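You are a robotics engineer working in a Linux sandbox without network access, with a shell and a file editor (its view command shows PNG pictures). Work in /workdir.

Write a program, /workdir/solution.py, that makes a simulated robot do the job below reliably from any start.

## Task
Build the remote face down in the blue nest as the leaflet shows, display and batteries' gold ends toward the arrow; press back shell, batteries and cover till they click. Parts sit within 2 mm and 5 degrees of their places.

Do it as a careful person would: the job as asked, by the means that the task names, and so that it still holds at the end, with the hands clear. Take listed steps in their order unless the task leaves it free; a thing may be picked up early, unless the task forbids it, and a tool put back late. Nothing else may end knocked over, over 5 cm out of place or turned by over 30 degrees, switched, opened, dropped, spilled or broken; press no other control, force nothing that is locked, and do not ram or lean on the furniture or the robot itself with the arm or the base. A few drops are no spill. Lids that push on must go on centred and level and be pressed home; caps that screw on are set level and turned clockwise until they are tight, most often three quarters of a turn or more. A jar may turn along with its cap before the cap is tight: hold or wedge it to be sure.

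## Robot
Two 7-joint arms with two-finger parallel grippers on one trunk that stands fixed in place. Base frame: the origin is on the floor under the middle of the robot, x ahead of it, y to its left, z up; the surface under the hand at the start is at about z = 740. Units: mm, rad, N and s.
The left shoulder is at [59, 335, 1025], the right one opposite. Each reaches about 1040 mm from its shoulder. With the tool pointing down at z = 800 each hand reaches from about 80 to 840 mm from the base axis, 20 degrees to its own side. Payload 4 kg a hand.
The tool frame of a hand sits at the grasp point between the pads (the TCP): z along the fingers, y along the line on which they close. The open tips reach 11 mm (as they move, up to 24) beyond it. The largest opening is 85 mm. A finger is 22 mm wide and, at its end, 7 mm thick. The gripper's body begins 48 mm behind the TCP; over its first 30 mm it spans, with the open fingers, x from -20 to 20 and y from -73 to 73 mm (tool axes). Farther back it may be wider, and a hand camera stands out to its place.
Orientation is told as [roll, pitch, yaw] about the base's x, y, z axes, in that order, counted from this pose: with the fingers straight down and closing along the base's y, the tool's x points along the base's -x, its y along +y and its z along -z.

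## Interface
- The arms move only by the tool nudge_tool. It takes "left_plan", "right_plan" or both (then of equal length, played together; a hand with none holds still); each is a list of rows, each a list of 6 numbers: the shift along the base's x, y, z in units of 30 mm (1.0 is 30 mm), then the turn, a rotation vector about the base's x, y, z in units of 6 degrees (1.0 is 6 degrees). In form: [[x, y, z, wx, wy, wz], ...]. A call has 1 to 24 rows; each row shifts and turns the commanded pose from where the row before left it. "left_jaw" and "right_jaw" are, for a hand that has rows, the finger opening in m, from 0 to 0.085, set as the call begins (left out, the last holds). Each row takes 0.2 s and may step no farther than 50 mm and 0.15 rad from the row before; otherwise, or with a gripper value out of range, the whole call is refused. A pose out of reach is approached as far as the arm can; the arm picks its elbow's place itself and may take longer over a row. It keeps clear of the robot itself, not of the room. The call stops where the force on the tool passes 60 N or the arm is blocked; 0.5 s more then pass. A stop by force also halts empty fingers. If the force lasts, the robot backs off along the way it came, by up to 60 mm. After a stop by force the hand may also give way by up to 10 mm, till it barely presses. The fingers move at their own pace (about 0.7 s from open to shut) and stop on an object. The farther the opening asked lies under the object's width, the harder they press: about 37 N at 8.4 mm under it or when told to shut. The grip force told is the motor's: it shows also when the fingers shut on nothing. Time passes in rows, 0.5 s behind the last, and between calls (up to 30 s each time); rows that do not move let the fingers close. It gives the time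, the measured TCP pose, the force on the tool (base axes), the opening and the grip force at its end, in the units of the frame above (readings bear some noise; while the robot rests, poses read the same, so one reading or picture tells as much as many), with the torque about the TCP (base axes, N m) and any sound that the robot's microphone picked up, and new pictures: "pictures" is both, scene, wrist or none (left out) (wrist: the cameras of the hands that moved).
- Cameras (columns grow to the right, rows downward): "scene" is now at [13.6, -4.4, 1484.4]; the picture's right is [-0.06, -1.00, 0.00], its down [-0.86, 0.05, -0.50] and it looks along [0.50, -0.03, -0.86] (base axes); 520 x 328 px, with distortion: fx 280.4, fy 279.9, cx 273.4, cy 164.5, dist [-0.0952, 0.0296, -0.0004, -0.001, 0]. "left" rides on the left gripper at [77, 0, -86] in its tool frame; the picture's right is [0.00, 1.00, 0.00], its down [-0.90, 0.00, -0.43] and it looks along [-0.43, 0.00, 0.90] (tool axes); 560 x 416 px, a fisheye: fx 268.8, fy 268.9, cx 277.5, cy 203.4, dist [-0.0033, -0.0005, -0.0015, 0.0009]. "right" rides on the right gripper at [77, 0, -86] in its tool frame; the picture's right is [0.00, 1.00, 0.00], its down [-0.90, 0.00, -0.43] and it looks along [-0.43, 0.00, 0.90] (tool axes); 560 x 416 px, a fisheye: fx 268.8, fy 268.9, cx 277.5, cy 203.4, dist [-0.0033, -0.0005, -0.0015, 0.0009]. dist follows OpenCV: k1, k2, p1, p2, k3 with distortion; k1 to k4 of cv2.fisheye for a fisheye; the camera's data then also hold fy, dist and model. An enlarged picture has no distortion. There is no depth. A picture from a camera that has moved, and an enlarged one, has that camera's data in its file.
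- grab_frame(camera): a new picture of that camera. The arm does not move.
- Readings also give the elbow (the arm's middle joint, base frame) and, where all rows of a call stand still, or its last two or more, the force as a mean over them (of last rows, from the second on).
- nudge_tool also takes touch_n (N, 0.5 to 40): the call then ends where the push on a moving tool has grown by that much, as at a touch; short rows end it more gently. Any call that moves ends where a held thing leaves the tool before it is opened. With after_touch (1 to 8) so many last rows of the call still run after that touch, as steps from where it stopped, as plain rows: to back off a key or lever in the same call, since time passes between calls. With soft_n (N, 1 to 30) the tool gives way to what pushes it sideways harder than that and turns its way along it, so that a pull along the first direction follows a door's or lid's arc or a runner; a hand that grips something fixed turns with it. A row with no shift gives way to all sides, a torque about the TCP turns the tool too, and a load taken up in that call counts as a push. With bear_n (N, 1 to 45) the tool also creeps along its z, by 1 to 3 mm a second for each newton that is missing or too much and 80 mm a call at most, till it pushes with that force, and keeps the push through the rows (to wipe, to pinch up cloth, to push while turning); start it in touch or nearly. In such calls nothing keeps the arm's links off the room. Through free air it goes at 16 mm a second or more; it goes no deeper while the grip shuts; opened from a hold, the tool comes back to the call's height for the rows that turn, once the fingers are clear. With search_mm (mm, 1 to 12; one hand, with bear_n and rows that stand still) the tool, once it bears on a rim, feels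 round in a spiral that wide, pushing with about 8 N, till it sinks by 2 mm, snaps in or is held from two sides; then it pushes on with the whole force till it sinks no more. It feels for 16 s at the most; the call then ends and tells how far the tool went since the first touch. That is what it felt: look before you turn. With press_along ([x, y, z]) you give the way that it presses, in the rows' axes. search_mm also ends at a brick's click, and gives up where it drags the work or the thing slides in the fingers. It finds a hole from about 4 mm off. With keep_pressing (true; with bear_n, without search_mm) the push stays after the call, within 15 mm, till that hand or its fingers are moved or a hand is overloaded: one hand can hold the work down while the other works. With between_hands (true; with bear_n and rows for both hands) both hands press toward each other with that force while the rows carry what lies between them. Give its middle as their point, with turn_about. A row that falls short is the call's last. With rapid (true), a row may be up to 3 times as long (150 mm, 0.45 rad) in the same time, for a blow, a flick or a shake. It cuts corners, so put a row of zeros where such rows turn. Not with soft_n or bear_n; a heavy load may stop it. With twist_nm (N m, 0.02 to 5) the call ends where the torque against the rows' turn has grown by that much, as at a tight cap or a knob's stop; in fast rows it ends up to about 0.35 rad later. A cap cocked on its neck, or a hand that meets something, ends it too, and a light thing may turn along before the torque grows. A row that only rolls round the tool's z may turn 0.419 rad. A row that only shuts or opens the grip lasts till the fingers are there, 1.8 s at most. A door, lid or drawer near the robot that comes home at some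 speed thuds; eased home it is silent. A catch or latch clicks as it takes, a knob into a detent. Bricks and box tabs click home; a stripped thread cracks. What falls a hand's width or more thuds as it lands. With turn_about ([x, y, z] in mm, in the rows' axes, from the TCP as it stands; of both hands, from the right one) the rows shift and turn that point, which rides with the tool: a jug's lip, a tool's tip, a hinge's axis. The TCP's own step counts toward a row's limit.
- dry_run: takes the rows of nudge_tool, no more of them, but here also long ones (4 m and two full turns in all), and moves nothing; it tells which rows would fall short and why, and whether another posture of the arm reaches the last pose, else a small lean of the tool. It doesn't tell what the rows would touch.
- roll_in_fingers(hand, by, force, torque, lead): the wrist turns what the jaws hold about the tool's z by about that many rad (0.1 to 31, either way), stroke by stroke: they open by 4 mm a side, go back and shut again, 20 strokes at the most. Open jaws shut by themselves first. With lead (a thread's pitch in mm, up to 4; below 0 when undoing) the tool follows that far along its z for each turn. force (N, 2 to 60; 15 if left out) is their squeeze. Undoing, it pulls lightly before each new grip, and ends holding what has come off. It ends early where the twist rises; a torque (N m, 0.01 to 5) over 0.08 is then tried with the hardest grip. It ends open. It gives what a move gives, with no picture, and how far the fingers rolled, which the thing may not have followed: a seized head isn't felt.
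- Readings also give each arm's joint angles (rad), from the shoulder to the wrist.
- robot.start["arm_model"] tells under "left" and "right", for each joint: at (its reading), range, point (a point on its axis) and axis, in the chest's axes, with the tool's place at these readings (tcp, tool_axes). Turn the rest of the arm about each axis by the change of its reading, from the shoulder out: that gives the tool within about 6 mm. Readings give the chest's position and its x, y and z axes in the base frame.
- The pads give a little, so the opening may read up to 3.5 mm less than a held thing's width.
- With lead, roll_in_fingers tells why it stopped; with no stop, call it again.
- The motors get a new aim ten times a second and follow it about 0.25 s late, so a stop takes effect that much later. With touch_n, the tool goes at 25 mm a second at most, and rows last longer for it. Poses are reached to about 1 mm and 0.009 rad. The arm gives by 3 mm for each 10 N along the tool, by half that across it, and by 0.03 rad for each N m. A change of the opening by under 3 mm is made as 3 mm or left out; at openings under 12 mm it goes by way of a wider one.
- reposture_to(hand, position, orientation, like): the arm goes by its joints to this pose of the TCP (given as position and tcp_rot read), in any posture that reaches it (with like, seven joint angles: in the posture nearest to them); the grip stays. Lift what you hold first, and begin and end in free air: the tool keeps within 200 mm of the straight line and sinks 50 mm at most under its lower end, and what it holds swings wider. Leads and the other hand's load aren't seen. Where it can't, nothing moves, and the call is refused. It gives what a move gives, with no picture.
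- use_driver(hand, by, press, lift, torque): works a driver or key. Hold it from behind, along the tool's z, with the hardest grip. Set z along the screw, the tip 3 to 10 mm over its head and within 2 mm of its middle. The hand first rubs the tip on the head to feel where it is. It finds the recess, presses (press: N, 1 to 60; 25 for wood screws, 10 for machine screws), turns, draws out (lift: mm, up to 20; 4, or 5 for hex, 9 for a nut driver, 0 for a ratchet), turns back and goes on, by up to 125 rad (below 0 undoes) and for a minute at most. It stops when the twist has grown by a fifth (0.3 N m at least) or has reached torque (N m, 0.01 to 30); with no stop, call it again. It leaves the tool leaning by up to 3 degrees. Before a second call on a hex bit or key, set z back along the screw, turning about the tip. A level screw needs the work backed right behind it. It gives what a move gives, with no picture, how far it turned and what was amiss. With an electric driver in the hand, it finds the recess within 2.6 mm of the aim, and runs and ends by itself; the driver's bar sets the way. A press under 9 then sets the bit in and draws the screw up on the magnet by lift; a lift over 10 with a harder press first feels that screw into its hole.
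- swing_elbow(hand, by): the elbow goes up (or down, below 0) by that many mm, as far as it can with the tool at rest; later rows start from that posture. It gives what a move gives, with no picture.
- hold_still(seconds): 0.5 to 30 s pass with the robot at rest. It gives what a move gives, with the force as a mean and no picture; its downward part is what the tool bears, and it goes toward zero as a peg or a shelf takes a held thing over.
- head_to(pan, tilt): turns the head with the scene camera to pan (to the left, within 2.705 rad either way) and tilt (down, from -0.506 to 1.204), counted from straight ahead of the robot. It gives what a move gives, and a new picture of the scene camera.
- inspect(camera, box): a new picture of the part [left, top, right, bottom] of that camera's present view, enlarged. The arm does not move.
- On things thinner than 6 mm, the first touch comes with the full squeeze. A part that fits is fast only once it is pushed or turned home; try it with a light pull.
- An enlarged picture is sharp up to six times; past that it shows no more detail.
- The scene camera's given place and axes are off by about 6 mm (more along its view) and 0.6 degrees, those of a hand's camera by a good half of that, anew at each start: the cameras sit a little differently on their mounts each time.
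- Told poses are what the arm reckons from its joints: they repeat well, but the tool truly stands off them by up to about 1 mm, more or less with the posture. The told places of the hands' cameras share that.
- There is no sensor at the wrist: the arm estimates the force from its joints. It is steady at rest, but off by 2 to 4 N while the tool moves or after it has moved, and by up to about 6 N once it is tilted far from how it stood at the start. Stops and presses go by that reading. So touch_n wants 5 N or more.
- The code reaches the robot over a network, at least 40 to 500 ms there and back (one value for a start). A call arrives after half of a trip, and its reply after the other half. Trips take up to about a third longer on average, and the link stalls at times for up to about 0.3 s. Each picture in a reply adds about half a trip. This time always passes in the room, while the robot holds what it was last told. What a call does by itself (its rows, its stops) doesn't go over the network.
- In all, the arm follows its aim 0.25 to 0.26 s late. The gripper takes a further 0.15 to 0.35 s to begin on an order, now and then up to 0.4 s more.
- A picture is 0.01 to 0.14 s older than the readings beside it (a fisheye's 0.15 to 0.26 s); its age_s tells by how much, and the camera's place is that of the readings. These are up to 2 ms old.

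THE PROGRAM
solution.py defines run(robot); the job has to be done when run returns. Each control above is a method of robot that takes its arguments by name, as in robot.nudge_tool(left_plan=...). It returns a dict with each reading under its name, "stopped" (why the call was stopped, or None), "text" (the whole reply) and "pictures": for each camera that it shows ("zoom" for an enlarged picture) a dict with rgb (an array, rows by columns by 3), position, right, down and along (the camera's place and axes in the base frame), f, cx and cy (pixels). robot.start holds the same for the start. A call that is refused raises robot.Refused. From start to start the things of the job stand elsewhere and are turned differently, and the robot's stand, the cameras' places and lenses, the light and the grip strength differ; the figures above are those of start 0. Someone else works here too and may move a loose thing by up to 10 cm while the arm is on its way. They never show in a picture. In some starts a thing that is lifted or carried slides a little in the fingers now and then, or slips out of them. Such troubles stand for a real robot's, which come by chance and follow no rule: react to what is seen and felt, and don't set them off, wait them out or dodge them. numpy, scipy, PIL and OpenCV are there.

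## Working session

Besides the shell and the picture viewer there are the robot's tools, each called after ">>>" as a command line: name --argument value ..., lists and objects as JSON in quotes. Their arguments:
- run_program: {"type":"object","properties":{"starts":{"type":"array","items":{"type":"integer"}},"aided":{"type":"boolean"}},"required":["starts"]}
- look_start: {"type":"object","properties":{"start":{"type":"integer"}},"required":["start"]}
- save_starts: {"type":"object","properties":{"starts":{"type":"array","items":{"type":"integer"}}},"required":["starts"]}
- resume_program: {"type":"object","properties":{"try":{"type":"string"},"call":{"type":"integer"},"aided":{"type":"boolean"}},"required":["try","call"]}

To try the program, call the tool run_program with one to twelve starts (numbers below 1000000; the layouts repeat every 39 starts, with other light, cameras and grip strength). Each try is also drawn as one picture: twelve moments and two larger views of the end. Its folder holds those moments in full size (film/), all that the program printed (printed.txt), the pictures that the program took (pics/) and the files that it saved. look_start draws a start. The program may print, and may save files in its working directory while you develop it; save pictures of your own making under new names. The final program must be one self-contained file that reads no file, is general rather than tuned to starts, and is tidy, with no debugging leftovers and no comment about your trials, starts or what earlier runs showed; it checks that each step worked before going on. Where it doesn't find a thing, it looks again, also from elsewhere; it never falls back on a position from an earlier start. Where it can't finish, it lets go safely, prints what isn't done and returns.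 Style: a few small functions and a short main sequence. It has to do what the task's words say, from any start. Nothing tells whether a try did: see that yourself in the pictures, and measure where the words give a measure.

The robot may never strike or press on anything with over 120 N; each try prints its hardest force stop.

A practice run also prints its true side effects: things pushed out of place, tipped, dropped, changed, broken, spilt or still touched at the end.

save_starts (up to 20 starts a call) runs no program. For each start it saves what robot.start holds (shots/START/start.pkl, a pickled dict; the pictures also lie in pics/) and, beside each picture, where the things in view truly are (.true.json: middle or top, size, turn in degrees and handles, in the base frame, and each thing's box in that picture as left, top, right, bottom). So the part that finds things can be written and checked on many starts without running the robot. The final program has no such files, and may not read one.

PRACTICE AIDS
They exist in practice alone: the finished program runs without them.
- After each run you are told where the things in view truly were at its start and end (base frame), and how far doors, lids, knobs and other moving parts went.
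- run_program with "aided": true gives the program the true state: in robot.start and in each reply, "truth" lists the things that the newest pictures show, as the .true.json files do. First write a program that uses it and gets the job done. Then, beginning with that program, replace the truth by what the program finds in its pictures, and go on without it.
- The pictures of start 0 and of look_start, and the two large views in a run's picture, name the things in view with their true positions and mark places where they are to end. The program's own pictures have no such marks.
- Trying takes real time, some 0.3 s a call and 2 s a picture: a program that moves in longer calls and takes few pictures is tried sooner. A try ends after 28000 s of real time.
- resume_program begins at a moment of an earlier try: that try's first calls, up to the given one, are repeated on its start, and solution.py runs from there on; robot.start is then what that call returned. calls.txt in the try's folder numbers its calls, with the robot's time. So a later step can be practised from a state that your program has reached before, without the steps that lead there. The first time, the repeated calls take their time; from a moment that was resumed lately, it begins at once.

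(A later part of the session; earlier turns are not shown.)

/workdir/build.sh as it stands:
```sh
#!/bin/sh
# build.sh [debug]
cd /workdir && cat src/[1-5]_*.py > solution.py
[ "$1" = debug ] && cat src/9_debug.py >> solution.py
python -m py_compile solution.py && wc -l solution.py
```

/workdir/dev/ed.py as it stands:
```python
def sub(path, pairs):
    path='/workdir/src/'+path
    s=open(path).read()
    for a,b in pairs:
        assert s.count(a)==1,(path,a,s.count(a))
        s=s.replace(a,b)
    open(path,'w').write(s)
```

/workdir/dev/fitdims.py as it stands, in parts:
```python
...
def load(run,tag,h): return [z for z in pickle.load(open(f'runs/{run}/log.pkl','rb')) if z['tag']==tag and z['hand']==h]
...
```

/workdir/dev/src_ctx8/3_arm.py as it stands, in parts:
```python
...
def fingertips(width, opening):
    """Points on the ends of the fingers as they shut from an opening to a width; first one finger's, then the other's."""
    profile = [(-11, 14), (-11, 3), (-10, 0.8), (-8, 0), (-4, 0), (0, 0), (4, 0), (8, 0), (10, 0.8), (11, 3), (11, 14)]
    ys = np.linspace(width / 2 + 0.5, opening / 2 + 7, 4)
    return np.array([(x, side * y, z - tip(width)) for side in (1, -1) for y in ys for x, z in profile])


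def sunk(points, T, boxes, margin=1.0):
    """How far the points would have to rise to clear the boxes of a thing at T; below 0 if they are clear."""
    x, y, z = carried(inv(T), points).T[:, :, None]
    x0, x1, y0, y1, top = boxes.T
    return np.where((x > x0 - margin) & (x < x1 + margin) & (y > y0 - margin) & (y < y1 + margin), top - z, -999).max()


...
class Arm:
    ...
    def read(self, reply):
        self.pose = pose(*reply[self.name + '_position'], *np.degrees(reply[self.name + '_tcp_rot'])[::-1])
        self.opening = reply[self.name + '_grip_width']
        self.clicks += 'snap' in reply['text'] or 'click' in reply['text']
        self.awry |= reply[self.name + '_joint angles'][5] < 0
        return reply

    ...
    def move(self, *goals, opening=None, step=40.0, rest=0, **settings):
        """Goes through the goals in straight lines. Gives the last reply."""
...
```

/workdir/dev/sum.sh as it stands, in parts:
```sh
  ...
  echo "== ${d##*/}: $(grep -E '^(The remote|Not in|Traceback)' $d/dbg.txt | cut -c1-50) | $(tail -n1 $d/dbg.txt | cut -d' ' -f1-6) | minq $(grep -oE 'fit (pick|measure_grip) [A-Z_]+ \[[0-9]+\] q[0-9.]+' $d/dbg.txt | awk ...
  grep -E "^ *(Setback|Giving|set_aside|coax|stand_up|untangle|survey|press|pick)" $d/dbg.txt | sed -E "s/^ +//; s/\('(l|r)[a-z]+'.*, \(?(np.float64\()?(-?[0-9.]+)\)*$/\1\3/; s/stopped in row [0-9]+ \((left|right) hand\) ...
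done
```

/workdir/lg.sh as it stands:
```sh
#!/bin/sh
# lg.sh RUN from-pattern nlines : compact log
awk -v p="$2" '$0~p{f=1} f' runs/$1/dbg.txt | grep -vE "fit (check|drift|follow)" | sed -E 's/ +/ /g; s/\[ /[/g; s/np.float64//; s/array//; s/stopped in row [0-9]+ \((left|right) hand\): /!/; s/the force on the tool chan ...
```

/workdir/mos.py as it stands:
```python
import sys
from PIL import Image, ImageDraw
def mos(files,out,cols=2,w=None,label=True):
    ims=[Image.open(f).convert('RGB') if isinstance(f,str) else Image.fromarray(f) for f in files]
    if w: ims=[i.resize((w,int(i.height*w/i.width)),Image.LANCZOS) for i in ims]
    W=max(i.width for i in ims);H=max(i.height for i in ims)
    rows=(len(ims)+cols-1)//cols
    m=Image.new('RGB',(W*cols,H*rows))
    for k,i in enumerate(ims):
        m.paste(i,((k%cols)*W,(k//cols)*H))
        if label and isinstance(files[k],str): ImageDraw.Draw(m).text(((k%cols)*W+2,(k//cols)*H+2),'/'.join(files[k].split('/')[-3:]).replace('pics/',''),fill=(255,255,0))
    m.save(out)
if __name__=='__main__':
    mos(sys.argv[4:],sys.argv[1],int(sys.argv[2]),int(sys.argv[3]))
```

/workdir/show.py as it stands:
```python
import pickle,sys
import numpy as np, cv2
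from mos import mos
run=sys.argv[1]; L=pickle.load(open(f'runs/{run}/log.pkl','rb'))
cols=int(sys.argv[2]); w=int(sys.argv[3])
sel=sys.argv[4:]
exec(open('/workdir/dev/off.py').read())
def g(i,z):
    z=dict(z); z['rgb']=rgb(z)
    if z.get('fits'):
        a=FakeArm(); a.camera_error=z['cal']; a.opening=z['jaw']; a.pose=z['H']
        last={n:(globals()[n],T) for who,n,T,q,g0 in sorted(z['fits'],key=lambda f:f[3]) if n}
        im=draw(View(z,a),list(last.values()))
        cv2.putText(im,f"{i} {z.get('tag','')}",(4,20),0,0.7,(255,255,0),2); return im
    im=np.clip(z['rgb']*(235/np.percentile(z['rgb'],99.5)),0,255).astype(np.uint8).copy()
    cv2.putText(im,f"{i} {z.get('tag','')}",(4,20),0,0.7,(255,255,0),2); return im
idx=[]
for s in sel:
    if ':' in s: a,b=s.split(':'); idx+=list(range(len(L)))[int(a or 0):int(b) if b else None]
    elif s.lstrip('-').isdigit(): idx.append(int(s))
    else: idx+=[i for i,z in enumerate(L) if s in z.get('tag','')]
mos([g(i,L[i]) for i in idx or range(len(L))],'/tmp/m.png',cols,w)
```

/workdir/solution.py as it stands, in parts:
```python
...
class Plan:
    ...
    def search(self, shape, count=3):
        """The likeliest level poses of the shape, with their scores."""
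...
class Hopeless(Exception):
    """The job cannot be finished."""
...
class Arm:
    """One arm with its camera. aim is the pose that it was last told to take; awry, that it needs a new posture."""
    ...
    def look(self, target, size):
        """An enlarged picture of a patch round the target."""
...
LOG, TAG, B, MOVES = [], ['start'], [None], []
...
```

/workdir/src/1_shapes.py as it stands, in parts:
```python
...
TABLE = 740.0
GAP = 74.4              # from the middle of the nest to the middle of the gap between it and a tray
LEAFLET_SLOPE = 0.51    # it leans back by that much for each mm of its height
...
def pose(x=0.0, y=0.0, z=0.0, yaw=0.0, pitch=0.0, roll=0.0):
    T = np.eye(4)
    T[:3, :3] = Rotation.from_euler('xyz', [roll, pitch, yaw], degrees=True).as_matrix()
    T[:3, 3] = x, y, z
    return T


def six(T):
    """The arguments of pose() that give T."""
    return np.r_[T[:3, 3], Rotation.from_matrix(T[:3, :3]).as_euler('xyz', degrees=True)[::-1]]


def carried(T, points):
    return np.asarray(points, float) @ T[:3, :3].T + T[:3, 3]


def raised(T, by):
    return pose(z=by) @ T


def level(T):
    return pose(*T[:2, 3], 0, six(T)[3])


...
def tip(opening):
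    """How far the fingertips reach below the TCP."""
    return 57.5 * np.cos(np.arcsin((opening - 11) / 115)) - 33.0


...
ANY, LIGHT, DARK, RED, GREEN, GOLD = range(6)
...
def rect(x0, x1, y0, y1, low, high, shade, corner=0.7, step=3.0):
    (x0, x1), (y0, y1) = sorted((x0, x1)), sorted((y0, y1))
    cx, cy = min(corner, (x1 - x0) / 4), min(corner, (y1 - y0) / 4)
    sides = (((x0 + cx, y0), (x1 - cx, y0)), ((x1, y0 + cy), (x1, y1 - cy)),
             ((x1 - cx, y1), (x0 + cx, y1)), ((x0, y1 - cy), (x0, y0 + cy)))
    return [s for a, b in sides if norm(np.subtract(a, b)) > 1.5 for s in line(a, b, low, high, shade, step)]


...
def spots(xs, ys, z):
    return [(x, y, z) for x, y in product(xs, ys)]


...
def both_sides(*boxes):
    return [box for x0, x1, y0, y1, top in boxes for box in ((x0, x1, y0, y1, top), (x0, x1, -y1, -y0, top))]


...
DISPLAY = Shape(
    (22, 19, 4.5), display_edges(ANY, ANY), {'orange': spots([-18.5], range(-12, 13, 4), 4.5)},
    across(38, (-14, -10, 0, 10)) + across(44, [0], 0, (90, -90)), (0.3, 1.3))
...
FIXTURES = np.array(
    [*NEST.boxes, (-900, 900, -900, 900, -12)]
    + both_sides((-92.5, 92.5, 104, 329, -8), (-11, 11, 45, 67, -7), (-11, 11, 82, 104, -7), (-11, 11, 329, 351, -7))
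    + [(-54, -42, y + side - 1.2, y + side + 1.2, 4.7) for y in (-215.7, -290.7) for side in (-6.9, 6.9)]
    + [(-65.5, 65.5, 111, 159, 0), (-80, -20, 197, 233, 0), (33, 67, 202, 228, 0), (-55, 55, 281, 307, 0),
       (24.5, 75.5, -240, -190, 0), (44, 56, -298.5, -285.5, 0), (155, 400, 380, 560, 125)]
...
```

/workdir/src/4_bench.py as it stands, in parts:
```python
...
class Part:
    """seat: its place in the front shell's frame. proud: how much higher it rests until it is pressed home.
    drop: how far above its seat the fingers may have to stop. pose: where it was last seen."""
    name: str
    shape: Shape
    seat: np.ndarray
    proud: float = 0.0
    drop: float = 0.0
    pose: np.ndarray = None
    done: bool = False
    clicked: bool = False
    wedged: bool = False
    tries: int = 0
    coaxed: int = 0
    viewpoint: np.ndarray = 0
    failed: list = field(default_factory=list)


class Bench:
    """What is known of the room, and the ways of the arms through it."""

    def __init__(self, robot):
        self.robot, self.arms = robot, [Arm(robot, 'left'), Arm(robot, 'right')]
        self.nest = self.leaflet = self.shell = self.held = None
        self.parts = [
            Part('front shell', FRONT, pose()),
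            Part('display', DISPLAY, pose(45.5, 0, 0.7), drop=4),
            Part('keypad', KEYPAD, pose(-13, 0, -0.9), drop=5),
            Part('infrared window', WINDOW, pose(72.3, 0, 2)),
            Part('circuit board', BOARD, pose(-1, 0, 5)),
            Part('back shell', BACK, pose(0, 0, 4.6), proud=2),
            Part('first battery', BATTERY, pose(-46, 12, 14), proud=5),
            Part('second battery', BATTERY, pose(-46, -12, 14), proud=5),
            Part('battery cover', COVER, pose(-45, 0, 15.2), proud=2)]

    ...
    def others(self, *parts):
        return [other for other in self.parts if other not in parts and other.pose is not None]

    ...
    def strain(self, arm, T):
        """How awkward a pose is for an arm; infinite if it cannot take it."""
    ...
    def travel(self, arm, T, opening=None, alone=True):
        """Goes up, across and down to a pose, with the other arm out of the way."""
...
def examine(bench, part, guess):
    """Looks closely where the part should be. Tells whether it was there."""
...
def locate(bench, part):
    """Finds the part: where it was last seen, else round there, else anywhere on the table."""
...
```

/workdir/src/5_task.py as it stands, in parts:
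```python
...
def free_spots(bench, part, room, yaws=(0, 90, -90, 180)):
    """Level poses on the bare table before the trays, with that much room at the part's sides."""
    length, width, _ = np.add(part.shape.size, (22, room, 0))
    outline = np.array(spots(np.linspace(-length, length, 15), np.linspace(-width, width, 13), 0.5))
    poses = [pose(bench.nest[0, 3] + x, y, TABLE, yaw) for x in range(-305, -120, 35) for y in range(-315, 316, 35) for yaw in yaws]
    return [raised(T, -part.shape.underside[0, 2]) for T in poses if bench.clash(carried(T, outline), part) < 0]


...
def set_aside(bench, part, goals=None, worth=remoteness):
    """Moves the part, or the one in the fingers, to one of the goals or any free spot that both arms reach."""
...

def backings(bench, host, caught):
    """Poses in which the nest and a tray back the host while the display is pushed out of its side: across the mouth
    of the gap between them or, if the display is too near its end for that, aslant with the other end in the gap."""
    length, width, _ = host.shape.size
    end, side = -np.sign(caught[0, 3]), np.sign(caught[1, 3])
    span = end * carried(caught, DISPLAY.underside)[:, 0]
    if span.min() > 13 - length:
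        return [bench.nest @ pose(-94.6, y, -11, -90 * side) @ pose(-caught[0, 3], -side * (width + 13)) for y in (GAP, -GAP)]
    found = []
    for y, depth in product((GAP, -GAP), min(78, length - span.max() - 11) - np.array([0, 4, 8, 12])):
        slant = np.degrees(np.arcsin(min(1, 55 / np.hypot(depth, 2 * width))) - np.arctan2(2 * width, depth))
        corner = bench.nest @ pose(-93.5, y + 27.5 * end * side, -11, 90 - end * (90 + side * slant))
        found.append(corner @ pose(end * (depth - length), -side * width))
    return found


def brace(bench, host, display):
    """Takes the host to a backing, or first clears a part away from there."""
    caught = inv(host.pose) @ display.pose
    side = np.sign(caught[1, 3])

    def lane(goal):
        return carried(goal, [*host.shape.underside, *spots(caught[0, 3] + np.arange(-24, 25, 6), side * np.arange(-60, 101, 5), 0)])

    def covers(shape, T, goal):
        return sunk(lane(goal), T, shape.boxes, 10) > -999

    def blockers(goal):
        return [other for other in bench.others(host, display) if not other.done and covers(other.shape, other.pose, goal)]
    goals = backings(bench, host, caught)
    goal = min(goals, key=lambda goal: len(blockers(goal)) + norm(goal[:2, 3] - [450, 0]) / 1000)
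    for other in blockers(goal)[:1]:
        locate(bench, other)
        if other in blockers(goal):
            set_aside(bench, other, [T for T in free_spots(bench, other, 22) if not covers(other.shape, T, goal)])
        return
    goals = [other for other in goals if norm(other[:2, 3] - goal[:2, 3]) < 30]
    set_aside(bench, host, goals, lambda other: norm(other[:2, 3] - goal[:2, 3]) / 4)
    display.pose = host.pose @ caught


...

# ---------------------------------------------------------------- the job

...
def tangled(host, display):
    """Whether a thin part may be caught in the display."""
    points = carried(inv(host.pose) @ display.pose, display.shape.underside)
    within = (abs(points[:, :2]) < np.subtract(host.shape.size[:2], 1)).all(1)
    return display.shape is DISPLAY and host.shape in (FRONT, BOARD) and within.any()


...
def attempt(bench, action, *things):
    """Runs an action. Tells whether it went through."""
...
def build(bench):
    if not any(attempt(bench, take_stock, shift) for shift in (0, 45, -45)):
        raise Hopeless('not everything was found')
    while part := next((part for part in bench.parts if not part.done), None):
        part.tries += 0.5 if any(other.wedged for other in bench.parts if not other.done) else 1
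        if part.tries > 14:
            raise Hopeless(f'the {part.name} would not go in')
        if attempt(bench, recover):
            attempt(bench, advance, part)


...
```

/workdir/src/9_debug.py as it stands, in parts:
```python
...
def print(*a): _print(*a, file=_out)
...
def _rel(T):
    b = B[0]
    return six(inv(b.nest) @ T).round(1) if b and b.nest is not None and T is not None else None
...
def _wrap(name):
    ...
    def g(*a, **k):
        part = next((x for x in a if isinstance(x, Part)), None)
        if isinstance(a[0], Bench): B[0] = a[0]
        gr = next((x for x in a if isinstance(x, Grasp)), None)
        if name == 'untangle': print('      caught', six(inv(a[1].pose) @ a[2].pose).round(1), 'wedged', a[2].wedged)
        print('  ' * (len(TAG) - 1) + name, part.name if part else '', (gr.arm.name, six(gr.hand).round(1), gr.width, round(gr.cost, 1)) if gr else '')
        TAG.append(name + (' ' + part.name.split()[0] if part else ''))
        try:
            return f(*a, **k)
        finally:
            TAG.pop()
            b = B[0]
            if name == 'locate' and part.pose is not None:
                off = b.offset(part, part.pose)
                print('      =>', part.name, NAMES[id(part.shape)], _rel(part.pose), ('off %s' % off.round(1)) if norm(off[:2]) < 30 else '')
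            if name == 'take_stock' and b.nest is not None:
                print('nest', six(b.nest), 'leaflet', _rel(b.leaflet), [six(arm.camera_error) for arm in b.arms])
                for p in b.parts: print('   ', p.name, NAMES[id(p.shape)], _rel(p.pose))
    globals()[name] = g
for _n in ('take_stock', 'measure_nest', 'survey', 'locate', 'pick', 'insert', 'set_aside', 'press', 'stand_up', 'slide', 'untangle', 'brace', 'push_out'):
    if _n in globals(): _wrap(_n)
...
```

View /tmp/m.png

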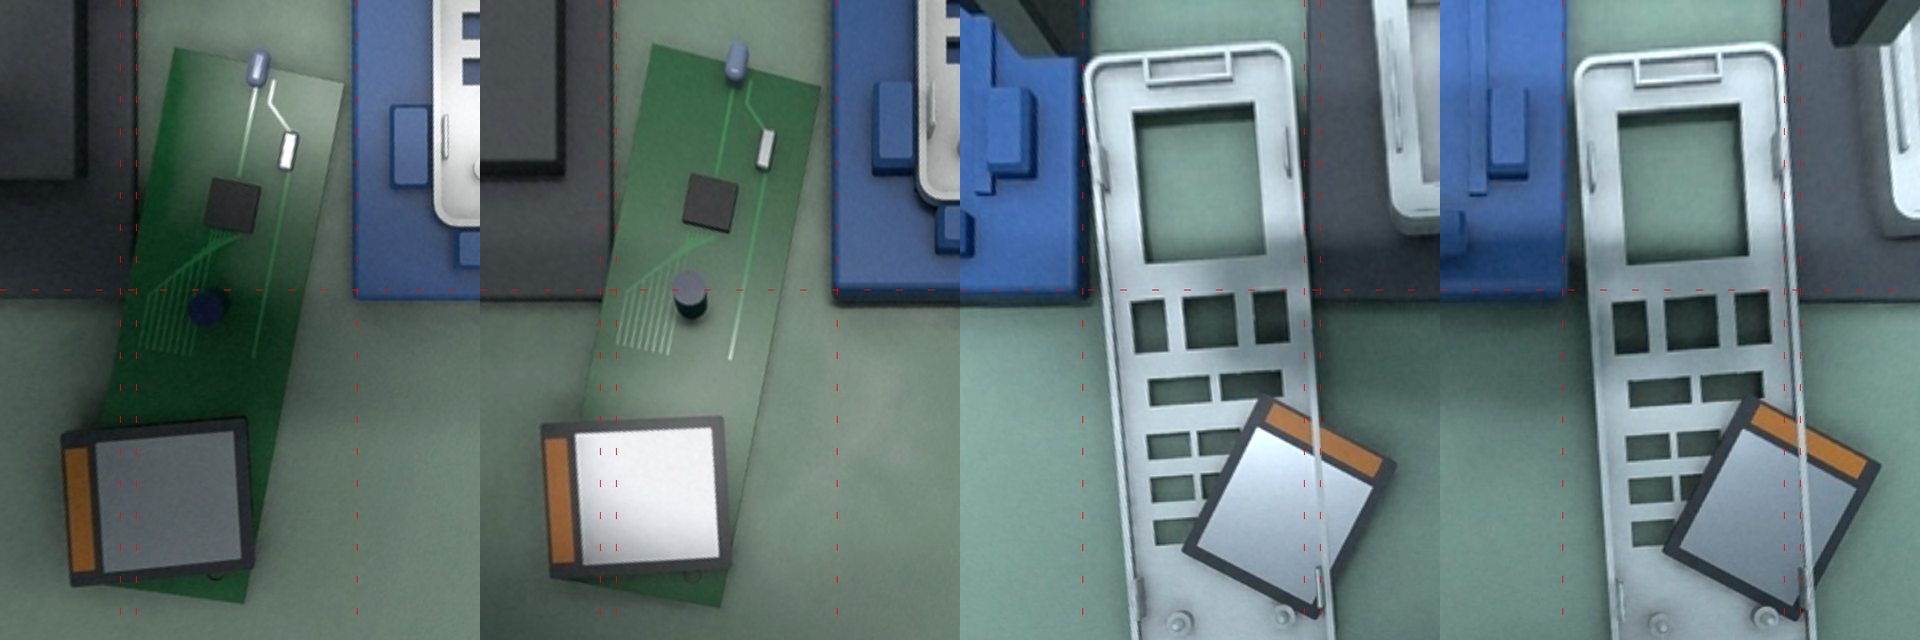

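```bash
cd /workdir
cat > /tmp/e1.py <<'E'
exec(open('dev/ed.py').read())
sub('1_shapes.py',[("GAP = 74.4 ","GAP = 72.7 "),
("both_sides((-92.5, 92.5, 104, 329, -8), (-11, 11, 45, 67, -7), (-11, 11, 82, 104, -7), (-11, 11, 329, 351, -7))",
 "both_sides((-94.6, 94.6, 100.7, 331, -8), (-11, 11, 45, 67, -7), (-11, 11, 79, 101, -7), (-11, 11, 329, 353, -7))")])
sub('4_bench.py',[("    wedged: bool = False\n",""),
('''    """What is known of the room, and the ways of the arms through it."""''',
 '''    """What is known of the room, and the ways of the arms through it. shell: where the front shell sits or is to sit.
    held: the part in the fingers and its grasp. wedge: a part that may be caught in the display, the display and its
    pose in that part's frame."""'''),
("self.shell = self.held = None","self.shell = self.held = self.wedge = None")])
s=open('src/5_task.py').read()
a=s.index('def backings('); b=s.index('# ---------------------------------------------------------------- the job')
new='''def backings(bench, host, caught):
    """Poses in which the nest and a tray back the host while the display is pushed out of its side: across the mouth
    of the gap between them or, if the display is too near its end for that, aslant with the other end in the gap."""
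    length, width, _ = host.shape.size
    end, side = -np.sign(caught[0, 3]), np.sign(caught[1, 3])
    span = end * carried(caught, DISPLAY.underside)[:, 0]
    if span.min() > 13 - length:
        return [bench.nest @ pose(-94.6, y, -11, -90 * side) @ pose(-caught[0, 3], -side * (width + 13)) for y in (GAP, -GAP)]
    found = []
    for y, depth in product((GAP, -GAP), min(78, length - span.max() - 11) - np.array([0, 4, 8, 12])):
        slant = np.degrees(np.arcsin(min(1, 51.5 / np.hypot(depth, 2 * width))) - np.arctan2(2 * width, depth))
        corner = bench.nest @ pose(-94.6, y + 25.75 * end * side, -11, 90 - end * (90 + side * slant))
        found.append(corner @ pose(end * (depth - length), -side * width))
    return found


def brace(bench, host, display, caught):
    """Takes the host to a backing, or first clears a part away from there."""
    side = np.sign(caught[1, 3])

    def lane(goal):
        return carried(goal, [*host.shape.underside, *spots(caught[0, 3] + np.arange(-24, 25, 6), side * np.arange(-60, 101, 5), 0)])

    def covers(shape, T, goal):
        return sunk(lane(goal), T, shape.boxes, 10) > -999

    def blockers(goal):
        return [other for other in bench.others(host, display) if not other.done and covers(other.shape, other.pose, goal)]
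    goals = backings(bench, host, caught)
    goal = min(goals, key=lambda goal: len(blockers(goal)) + norm(goal[:2, 3] - [450, 0]) / 1000)
    for other in blockers(goal)[:1]:
        locate(bench, other)
        if other in blockers(goal):
            set_aside(bench, other, [T for T in free_spots(bench, other, 22) if not covers(other.shape, T, goal)])
        return
    goals = [other for other in goals if norm(other[:2, 3] - goal[:2, 3]) < 30]
    set_aside(bench, host, goals, lambda other: norm(other[:2, 3] - goal[:2, 3]) / 4)


def footholds(bench, host, caught):
    """Hand poses and openings at which the fingertips stand on the host right behind the display: shut at the middle of
    an edge that lies square, else astride the hindmost corner. The hand leans the way that it is to push."""
    frame = pose(*caught[:2, 3], host.shape.boxes[0, 4], 90 * np.sign(caught[1, 3]))
    x, y, _ = carried(inv(frame) @ caught, np.array(rect(-22, 22, -19, 19, 0, 0, ANY, 0, 0.25))[:, :3]).T
    square = abs((six(caught)[3] + 45) % 90 - 45) < 10
    for depth in (0,) if square else (4, 6, 8, 10, 12, 14, 1.5):
        chord = np.zeros(1) if square else y[x < x.min() + depth]
        middle, opening = (chord.min() + chord.max()) / 2, 0 if square else min(np.ptp(chord) + 2, 32)
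        met = x[abs(abs(y - middle) - opening / 2 - 3.5) < 4.4].min()
        hand = frame @ pose(met - 4.2, middle, 3, 0, 22) @ pose(-8, 0, tip(opening) - 3)
        if all(abs(sunk(carried(hand, fingertips(opening, opening)), np.eye(4), host.shape.boxes, rim)) < 0.5 for rim in (0.5, -0.5)):
            yield from ((host.pose @ hand @ pose(yaw=yaw), opening) for yaw in (0, 180))


def lean_on(bench, arm, way):
    """Pushes steadily for some minutes, till what resists gives way or moves no more. The arm yields like a spring,
    so the lead of its aim sets the force."""
    start, gone, loaded = arm.aim, [0.0], []
    while len(loaded) < 18 and (loaded or gone[-1] < 40):
        lead = gone[-1] + 28
        stopped = arm.move(pose(*way * lead) @ start, step=1.5, touch_n=40)['stopped']
        arm.read(bench.robot.hold_still(seconds=20 if loaded else 1))
        gone.append((arm.pose - start)[:3, 3] @ way)
        if stopped or loaded and gone[-1] > lead - 6 or len(loaded) > 4 and gone[-1] < loaded[-4] + 0.6:
            break
        loaded += [gone[-1]] * (bool(loaded) or gone[-1] < lead - 12)
    for _ in range(2):
        arm.move(pose(*way * (gone[-1] - 6)) @ start, step=2, rest=2, touch_n=40)


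def push_out(bench, host, caught):
    """Pushes the display sideways off the host."""
    ways = [(arm, *hold) for hold in list(footholds(bench, host, caught))[:2] for arm in bench.arms if bench.strain(arm, hold[0]) < np.inf]
    if not ways:
        return set_aside(bench, host, free_spots(bench, host, 45))
    arm, hand, opening = min(ways, key=lambda way: bench.strain(*way[:2]))
    bench.travel(arm, raised(hand, 25), opening)
    arm.move(raised(hand, 7), step=8, rest=2)
    arm.move(raised(hand, -4), step=2, touch_n=6)
    arm.move(raised(arm.aim, -6), step=2, touch_n=40)
    lean_on(bench, arm, level(host.pose)[:3, 1] * np.sign(caught[1, 3]))
    arm.move(raised(arm.aim, 25), step=4, touch_n=40)


def work_loose(bench, host, display, caught):
    """Looks whether the display has stayed with the host. If so, takes the next step to get it out."""
    locate(bench, host)
    if not examine(bench, display, host.pose @ caught):
        locate(bench, display)
    caught = inv(host.pose) @ display.pose
    bench.wedge = (host, display, caught) if tangled(host, display) else None
    if not bench.wedge:
        return
    if any((abs(six(inv(goal) @ host.pose)) < [10, 20, 1.5, 10, 3, 3]).all() for goal in backings(bench, host, caught)):
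        push_out(bench, host, caught)
    else:
        brace(bench, host, display, caught)


def untangle(bench, host, display):
    """Lifts the host away from the display."""
    bench.wedge = host, display, inv(host.pose) @ display.pose
    set_aside(bench, host, free_spots(bench, host, 45))


'''
open('src/5_task.py','w').write(s[:a]+new+s[b:])
sub('5_task.py',[('''        part.tries += 0.5 if any(other.wedged for other in bench.parts if not other.done) else 1
''','''        part.tries += 0.5 if bench.wedge else 1
'''),('''        if attempt(bench, recover):
            attempt(bench, advance, part)
''','''        if attempt(bench, recover):
            attempt(bench, *((work_loose, *bench.wedge) if bench.wedge else (advance, part)))
''')])
sub('9_debug.py',[("""        if name == 'untangle': print('      caught', six(inv(a[1].pose) @ a[2].pose).round(1), 'wedged', a[2].wedged)
""","""        if name in ('push_out', 'brace'): print('      caught', six(a[-1]).round(1), 'host', _rel(a[1].pose))
"""),("'untangle', 'brace'","'untangle', 'work_loose', 'brace'")])
E
python /tmp/e1.py && ./build.sh debug; awk '$2>205 && $2<228' runs/052_start7/calls.txt
```

```text
1547 solution.py
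90 205.5 s nudge_tool
91 208.0 s nudge_tool
92 208.2 s inspect
93 210.4 s nudge_tool
94 210.6 s inspect
95 212.8 s nudge_tool
96 213.0 s inspect
97 215.2 s nudge_tool
98 215.4 s inspect
99 221.5 s nudge_tool
100 223.2 s nudge_tool
101 225.1 s nudge_tool
102 226.4 s nudge_tool
```

```bash
cd /workdir && cat > dev/resume.py <<'E'
# appended after the debug build: RUN, SETUP(bench) must be defined before
import re
_init = Arm.__init__
def _init2(self, robot, name):
    start = robot.hold_still(seconds=0.5); start['pictures'] = robot.grab_frame(camera=name)['pictures']
    class R: pass
    R.start = start
    _init(self, R, name); self.robot = robot
Arm.__init__ = _init2
def take_stock(b, shift):
    B[0] = b
    st = pickle.load(open(f'/workdir/runs/{RUN}/state.pkl', 'rb')); txt = open(f'/workdir/runs/{RUN}/dbg.txt').read()
    b.nest = b.shell = st['nest']; b.leaflet = st['leaflet']
    for a, c in zip(b.arms, st['cal']): a.camera_error = c
    for p in b.parts:
        m = re.search(r'^    ' + p.name + r' (\w+) \[(.*?)\]', txt, re.M)
        if m: p.shape = globals()[m[1]]; p.pose = b.nest @ pose(*map(float, m[2].split()))
    print('nest', six(b.nest), 'leaflet', _rel(b.leaflet))
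    SETUP(b)
E
cat > dev/e_7.py <<'E'
RUN='052_start7'
def SETUP(b):
    host, display = b.parts[:2]
    host.pose = b.nest @ pose(-133.2, -105.5, -12.1, -89.4, -0.4, 0.7); display.pose = b.nest @ pose(-118.3, -74.2, -11.9, 5.5, -0.4, -0.7)
    caught = inv(host.pose) @ display.pose
    L, R = b.arms
    way = level(host.pose)[:3, 1]
    hand, w = list(footholds(b, host, caught))[0]
    b.travel(R, raised(hand, 25), w)
    R.move(raised(hand, 7), step=8, rest=2); R.move(raised(hand, -4), step=2, touch_n=6)
    start = raised(R.aim, -6); R.move(start, step=2, touch_n=40)
    def bout(start, n, tag):
        print(tag)
        g = (R.pose - start)[:3, 3] @ way
        for i in range(n):
            R.move(pose(*way * (g + 28)) @ start, step=1.5, touch_n=40); R.read(b.robot.hold_still(seconds=15 if i else 1)); g = (R.pose - start)[:3, 3] @ way
        R.look(R.pose[:3, 3] + [15, 0, -22], 90)
    bout(start, 6, 'normal')
    bout(raised(start, 7), 5, 'no preload')
    R.move(pose(*way * 10) @ start, step=2, touch_n=40); R.move(raised(R.aim, 25), step=4, touch_n=40)
    locate(b, host); examine(b, display, host.pose @ caught); print('caught', six(inv(host.pose) @ display.pose))
    raise Hopeless('end')
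E
./build.sh debug; cat dev/resume.py dev/e_7.py >> solution.py
```

```text
1547 solution.py
```

>>> resume_program --try "052_start7" --call 98

```text
start 7: the program ran to its end; ended at 416 s after 43 calls; force stops 0; side effects: none; picture: runs/053_start7/film.png
truly, at the start (base frame, mm): front shell middle [657.0, 246.0, 756.0], turned 174.0 degrees; rubber keypad middle [639.0, -13.0, 747.0], turned -95.0 degrees; display middle [675.0, 275.0, 754.0], turned -90.0 degrees; circuit board middle [688.0, 465.0, 746.0], turned 60.0 degrees; infrared window middle [691.0, -240.0, 749.0], turned -60.0 degrees; back shell middle [410.0, -185.0, 749.0], turned 173.0 degrees; small battery middle [577.0, -156.0, 757.0], turned -90.0 degrees; small battery middle [577.0, -231.0, 757.0], turned -90.0 degrees; battery cover middle [460.0, 72.0, 743.0], turned 9.0 degrees; leaflet middle [884.0, -68.0, 873.0], turned -103.0 degrees
truly, at the end (base frame, mm): front shell middle [494.0, -46.0, 744.0], turned -179.0 degrees; rubber keypad middle [639.0, -13.0, 747.0], turned -95.0 degrees; display middle [515.0, -14.0, 742.0], turned -87.0 degrees; circuit board middle [688.0, 465.0, 746.0], turned 60.0 degrees; infrared window middle [691.0, -240.0, 749.0], turned -60.0 degrees; back shell middle [410.0, -185.0, 749.0], turned 173.0 degrees; small battery middle [577.0, -156.0, 757.0], turned -90.0 degrees; small battery middle [577.0, -231.0, 757.0], turned -90.0 degrees; battery cover middle [460.0, 72.0, 743.0], turned 9.0 degrees
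Not in place: front shell, display, keypad, infrared window,
```

```bash
cd /workdir && ./lg.sh 053_start7 'nest' 40 130; python show.py 053_start7 3 640 0 1 5
```

```text
nest [624.65 60.25 752. 0.22 0. 0. ] leaflet [161.6 -105.2 -10.5 -12.2 0. 0. ]
 mv r t228 [-145.2 -74.3 15.7 0.2 21.1 -0.5] miss [-0.2 0. 4.5] F [1.4, 1.9, 0.6] w 0.0 16.3 !touch
 mv r t230 [-145.2 -74.2 15.6 0.3 21. -0.5] miss [0. 0.1 5.9] F [-1.2, -0.4, 10.9] w 0.0 15.6 
normal
 mv r t234 [-129.2 -72.1 15.4 1. 22.8 -0.5] miss [-12. 1.8 5.7] F [-20.0, -0.5, 16.5] w 0.0 15.6 
 mv r t239 [-127.8 -71.6 15.5 1.6 25.1 -0.9] miss [-26.6 2.2 5.8] F [-37.3, -0.4, 17.5] w 0.0 15.8 
 mv r t256 [-127.3 -71.2 15.3 1.6 25.3 -1. ] miss [-27.9 2.5 5.6] F [-38.0, 0.2, 16.8] w 0.0 16.2 
 mv r t272 [-126.8 -71. 15.3 1.6 25.5 -0.9] miss [-27.9 2.7 5.6] F [-38.9, 1.4, 17.0] w 0.0 15.7 
 mv r t289 [-126.3 -70.9 15.5 1.7 25.4 -1. ] miss [-27.7 2.8 5.8] F [-38.2, 1.5, 17.4] w 0.0 16.0 
 mv r t305 [-125. -70.5 15.5 1.7 25.5 -0.9] miss [-27.8 3.2 5.8] F [-38.8, 1.4, 17.1] w 0.0 15.8 
no preload
 mv r t323 [-124.6 -70.6 15.4 1.7 25.4 -0.9] miss [-27.9 3.1 -1.3] F [-40.4, -0.1, 10.2] w 0.0 16.3 
 mv r t326 [-124.5 -70.5 15.5 1.7 25.4 -0.9] miss [-28. 3.2 -1.2] F [-40.4, -0.1, 10.2] w 0.0 15.6 
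 mv r t342 [-124. -69.5 15.8 1.7 25.4 -0.8] miss [-28.1 4.2 -0.9] F [-41.2, 0.1, 9.1] w 0.0 16.2 
 mv r t359 [-123.2 -69.3 15.7 1.7 25.2 -0.7] miss [-28. 4.4 -1. ] F [-40.9, 0.3, 9.6] w 0.0 15.9 
 mv r t375 [-122.4 -68.7 15.8 1.8 25.3 -0.7] miss [-27.9 5. -0.9] F [-40.9, 0.7, 10.3] w 0.0 16.4 
 mv r t396 [-131.3 -73.6 15.3 0.4 20.5 -0.2] miss [3.9 0.6 5.6] F [3.7, 3.3, 9.3] w 0.0 16.2 
 mv r t398 [-134.9 -74.4 34.9 0.3 21.1 -0.4] miss [0.3 -0.2 0.2] F [0.3, 1.4, -1.1] w 0.0 20.9 
locate front shell 
 => front shell FRONT [-131.1 -105.8 -11.9 -89.5 -0.2 0.4] 
caught [-31.49 21.02 0.15 91.93 -0.25 -0.32]
Giving up: end
Not in place: front shell, display, keypad, infrared window, circuit board, back shell, first battery, second battery, battery cov
cpu 4 MB 217 pictures 6 done []
```

View /tmp/m.png

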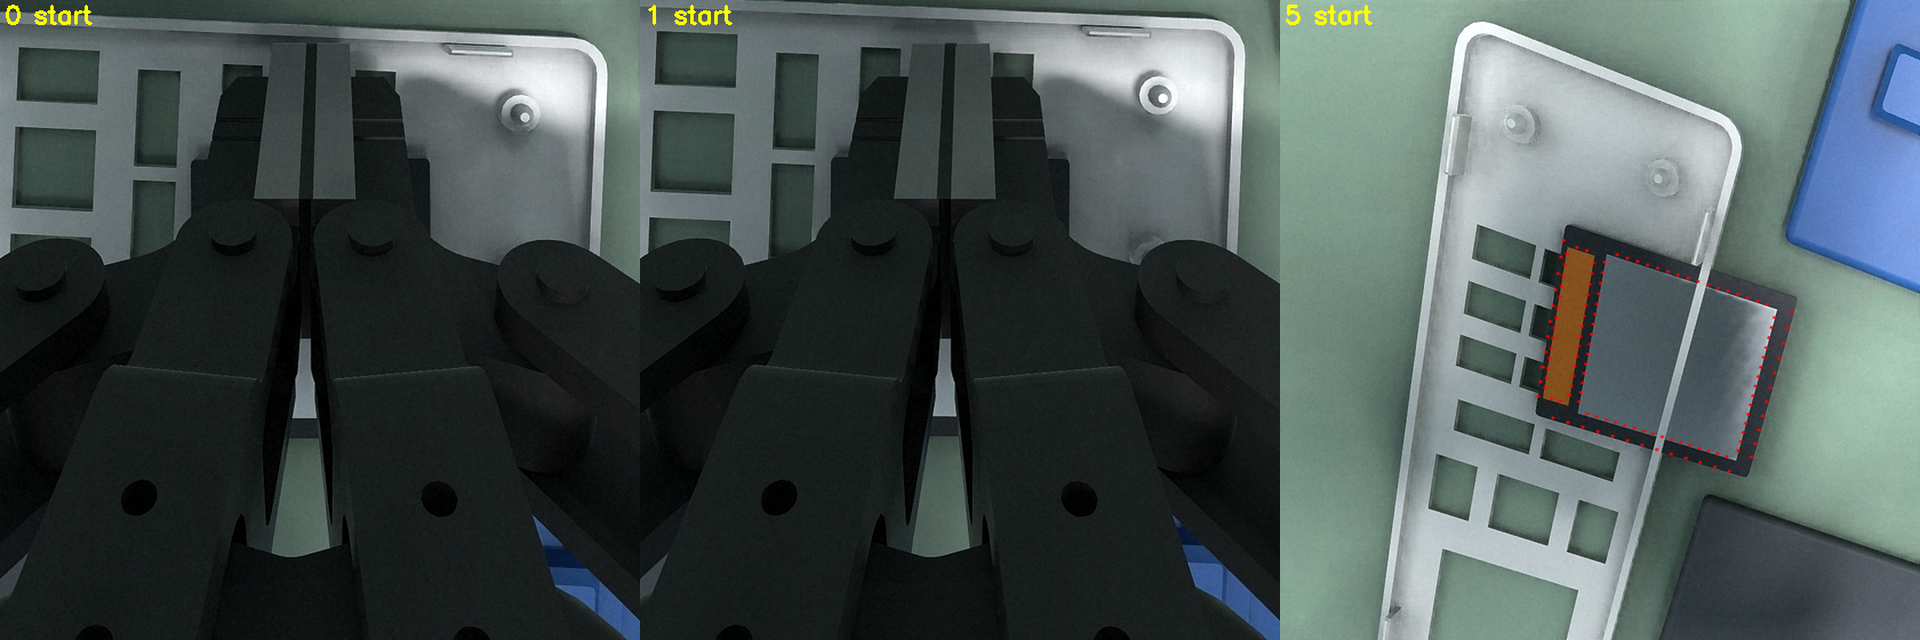

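```bash
cd /workdir && awk '/t795/{f=1} f' runs/052_start16/dbg.txt | grep -vE "fit (check|drift)" | sed -E 's/ +/ /g; s/\[ /[/g; s/np.float64//; s/array//; s/stopped in row [0-9]+ \((left|right) hand\): /!/; s/the force on the tool changed.*/touch/' | cut -c1-150 | tail -n +2
```

```text
locate front shell 
 => front shell FRONT [-121. 51.2 -11.3 -90. 0. 2. ] 
locate keypad 
 => keypad KEYPAD [-23.8 -21.8 0.1 -105.8 -2.6 0.7] off [-10.8 -21.8 1. -105.8 -2.6 0.7]
set_aside keypad 
 pick keypad ('left', ([0., -0., 23., 0., 0., 0.]), 42.5, (-0.1))
 fit pick KEYPAD [42] q0.99 [-23.6 -22.1 0.2 -105.9 -2.5 0.7] d [0.3 0.2 -0. -0.1 0. 0. ]
 mv l t821 [-23.8 -20.7 21.8 -105.7 -2.7 0.7] miss [-0.1 0.3 -0.6] F [0.5, 1.3, -0.1] w 48.3 0.0 
 mv l t823 [-23.2 -20. 22.3 -105.7 -2.5 0.7] miss F [0.1, 4.0, 2.6] w 41.6 6.6 
 mv l t838 [-165.6 -110.5 10.4 0. 0.1 0. ] miss [0.5 -0.3 3.2] F [1.0, 1.5, 1.7] w 41.6 7.2 !touch
 mv l t839 [-165.5 -110.6 10.4 0. 0.1 -0.1] miss F [1.4, 1.1, 1.0] w 48.0 0.2 
locate front shell 
 => front shell FRONT [-121. 51.1 -11.4 -90. 0.1 2.3] 
pick front shell ('left', ([-36. , 0. , 21.7, -0. , 0. , 0. ]), 50.6, (3.1))
 fit pick FRONT [45] q1.00 [-120.9 51.3 -11.4 -90. 0. 2.3] d [-0.2 0.1 0. -0. -0.1 0. ]
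 mv l t861 [-121.3 86.6 13.1 -90. -0.1 2.5] miss [0.4 -0.7 3.4] F [1.0, 1.7, 2.3] w 57.3 0.3 !touch
 mv l t864 [-121.3 87.7 14.4 -90. -0.2 2.5] miss F [0.2, 1.0, 4.3] w 47.7 1.1 
 mv l t866 [-121.6 87.7 12.7 -90. -0.1 2.6] miss F [0.1, 1.7, 4.4] w 56.8 1.0 
Setback: the grip on the front shell missed
locate front shell 
 => front shell FRONT [-121.1 50.7 -11.3 -89.5 -0.1 2.1] 
pick front shell ('left', ([-12. , 0. , 21.6, 180. , 0. , 0. ]), 50.6, (1.4))
 fit pick FRONT [48] q1.00 [-121.2 50.7 -11.3 -89.5 -0.1 2.1] d [-0. -0.1 -0. -0. 0. 0. ]
 mv l t884 [-121.5 62.7 12.5 90.6 -0.1 -2.7] miss [0.6 -0.1 3.7] F [-0.1, 2.2, 2.0] w 56.3 0.5 !touch
 mv l t886 [-120.6 62.6 14.3 90.4 -0.1 -2.2] miss F [-0.6, 2.0, 7.7] w 47.2 1.2 
 mv l t889 [-120.4 62.6 14.7 90.6 -0.1 -2.2] miss F [0.0, 1.4, 1.0] w 56.3 0.1 
 mv l t891 [-121.7 62.7 26.3 90.6 0. -2.2] miss [-1. 0.1 -2.8] F [0.4, 1.3, -0.2] w 56.3 0.1 
Setback: the grip on the front shell missed
locate front shell 
 => front shell FRONT [-120.8 51.1 -11.1 -89.8 0.1 2.6] 
pick front shell ('left', ([-2.1, 0. , 22.9, -0. , 12. , -0. ]), 50.6, (3.5))
 fit pick FRONT [51] q1.00 [-120.8 51.1 -11.1 -89.8 0. 2.6] d [-0. -0. 0. 0. -0.1 -0. ]
 mv l t909 [-121.1 53.4 11. -89.4 12. 2.7] miss [0.7 0.1 1.3] F [1.4, 1.2, 3.5] w 56.3 0.8 
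 mv l t911 [-121.7 53. 12.3 -89.5 11.8 2.7] miss F [-0.3, 0.9, 7.5] w 50.4 18.4 
insert 
 fit measure_grip FRONT [52] q0.99 [-0.9 -0.4 25.2 0.3 -0.9 -0.2] d [-0.5 -0.5 -0.4 0.2 -1.1 -0. ]
 fit measure_grip FRONT [52] q0.99 [-0.9 -0.4 25. 0.3 -1. -0.4] d [-0.5 -0.5 -0.7 0.2 -1.2 -0.2]
 fit measure_grip FRONT [53] q1.00 [0.2 0.2 10.4 -0.2 -0.2 -0.3] d [0.2 0.3 -0.1 -0. -0.1 -0.1]
 fit measure_grip FRONT [53] q1.00 [0.2 0.2 10.3 -0.2 -0.2 -0.4] d [0.2 0.3 -0.2 -0.1 -0.1 -0.1]
 mv l t928 [-1.3 0.4 23.5 -0.5 12.8 0.1] miss [-0. 0.4 2.8] F [-0.9, 0.5, 4.6] w 50.4 18.1 
 mv l t930 [-1.3 0.6 23.6 -0.6 12.8 -0.1] miss F [0.5, 0.2, -0.3] w 55.7 0.1 
locate front shell 
 => front shell FRONT [0.2 0.4 -0.3 -0.1 -0.2 -0.1] off [0.2 0.4 -0.3 -0.1 -0.2 -0.1]
locate display 
 fit follow_shell RIM [56, 57] q1.00 [0.4 0.1 -0.3 -0.2 -0. 0. ] d [0.1 0.1 -0.3 -0. -0. -0. ]
 => display DISPLAY [-21.8 61.6 -5.3 81.4 12.8 -6.7] 
pick display ('left', ([-12.3, 0. , 24.4, -0. , -12. , -0. ]), 38, (0.6))
 fit pick DISPLAY [58] q0.97 [-22. 61.7 -5.4 81.5 12.8 -6.7] d [0.1 0.2 -0. 0.1 0. -0. ]
 mv l t953 [-25.9 55.5 19.7 82.8 1. -6.6] miss [-0.1 -0.1 -0.5] F [0.6, 2.6, 1.5] w 44.5 0.1 
 mv l t955 [-25.7 55.3 20. 82.8 1. -6.6] miss F [0.5, 2.4, 1.4] w 38.1 18.3 
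insert 
 fit measure_grip DISPLAY [59] q0.89 [45.9 0.1 26.6 -0.2 0.1 0.1] d [-0.2 -0.2 -0.1 -0.1 0.2 0.2]
 fit measure_grip DISPLAY [59] q0.89 [46. 0.1 26.5 -0.2 0.1 0.3] d [-0.1 -0.2 -0.1 -0.1 0.2 0.3]
 fit measure_grip DISPLAY [60] q1.00 [46.2 0. 11.7 -0.2 -0. 0.2] d [0.2 0. 0. -0.1 -0.2 0.1]
 fit measure_grip DISPLAY [60] q1.00 [46.2 0. 11.7 -0.2 -0.1 0.3] d [0.2 0.1 -0. -0.1 -0.2 0.2]
 mv l t967 [34.1 0.2 28.4 -0.1 -12.3 -0.1] miss [0.4 -0.2 7.5] F [0.9, 2.7, 2.1] w 38.1 18.0 !touch
 mv l t969 [33.2 0.2 29.3 0.1 -11.8 -0.8] miss F [0.8, 1.2, 1.0] w 43.2 0.1 
locate display 
 fit follow_shell RIM [61, 62] q0.53 [-0.6 1.2 -0.4 -1.4 -0. 0. ] d [-0.9 0.8 -0. -1.1 -0. -0. ]
 => display DISPLAY [43.2 0.3 1.1 -2. 1. 0.1] off [-1.7 -0.1 0.4 -0.7 1. 0.1]
Giving up: trial ends
Not in place: keypad, infrared window, circuit board, back shell, first battery, second battery, battery cover
cpu 34 MB 428 pictures 63 done ['front shell', 'display']
```

```bash
cd /workdir && python show.py 052_start16 3 640 60 61 62
```

```text
(no output)
```

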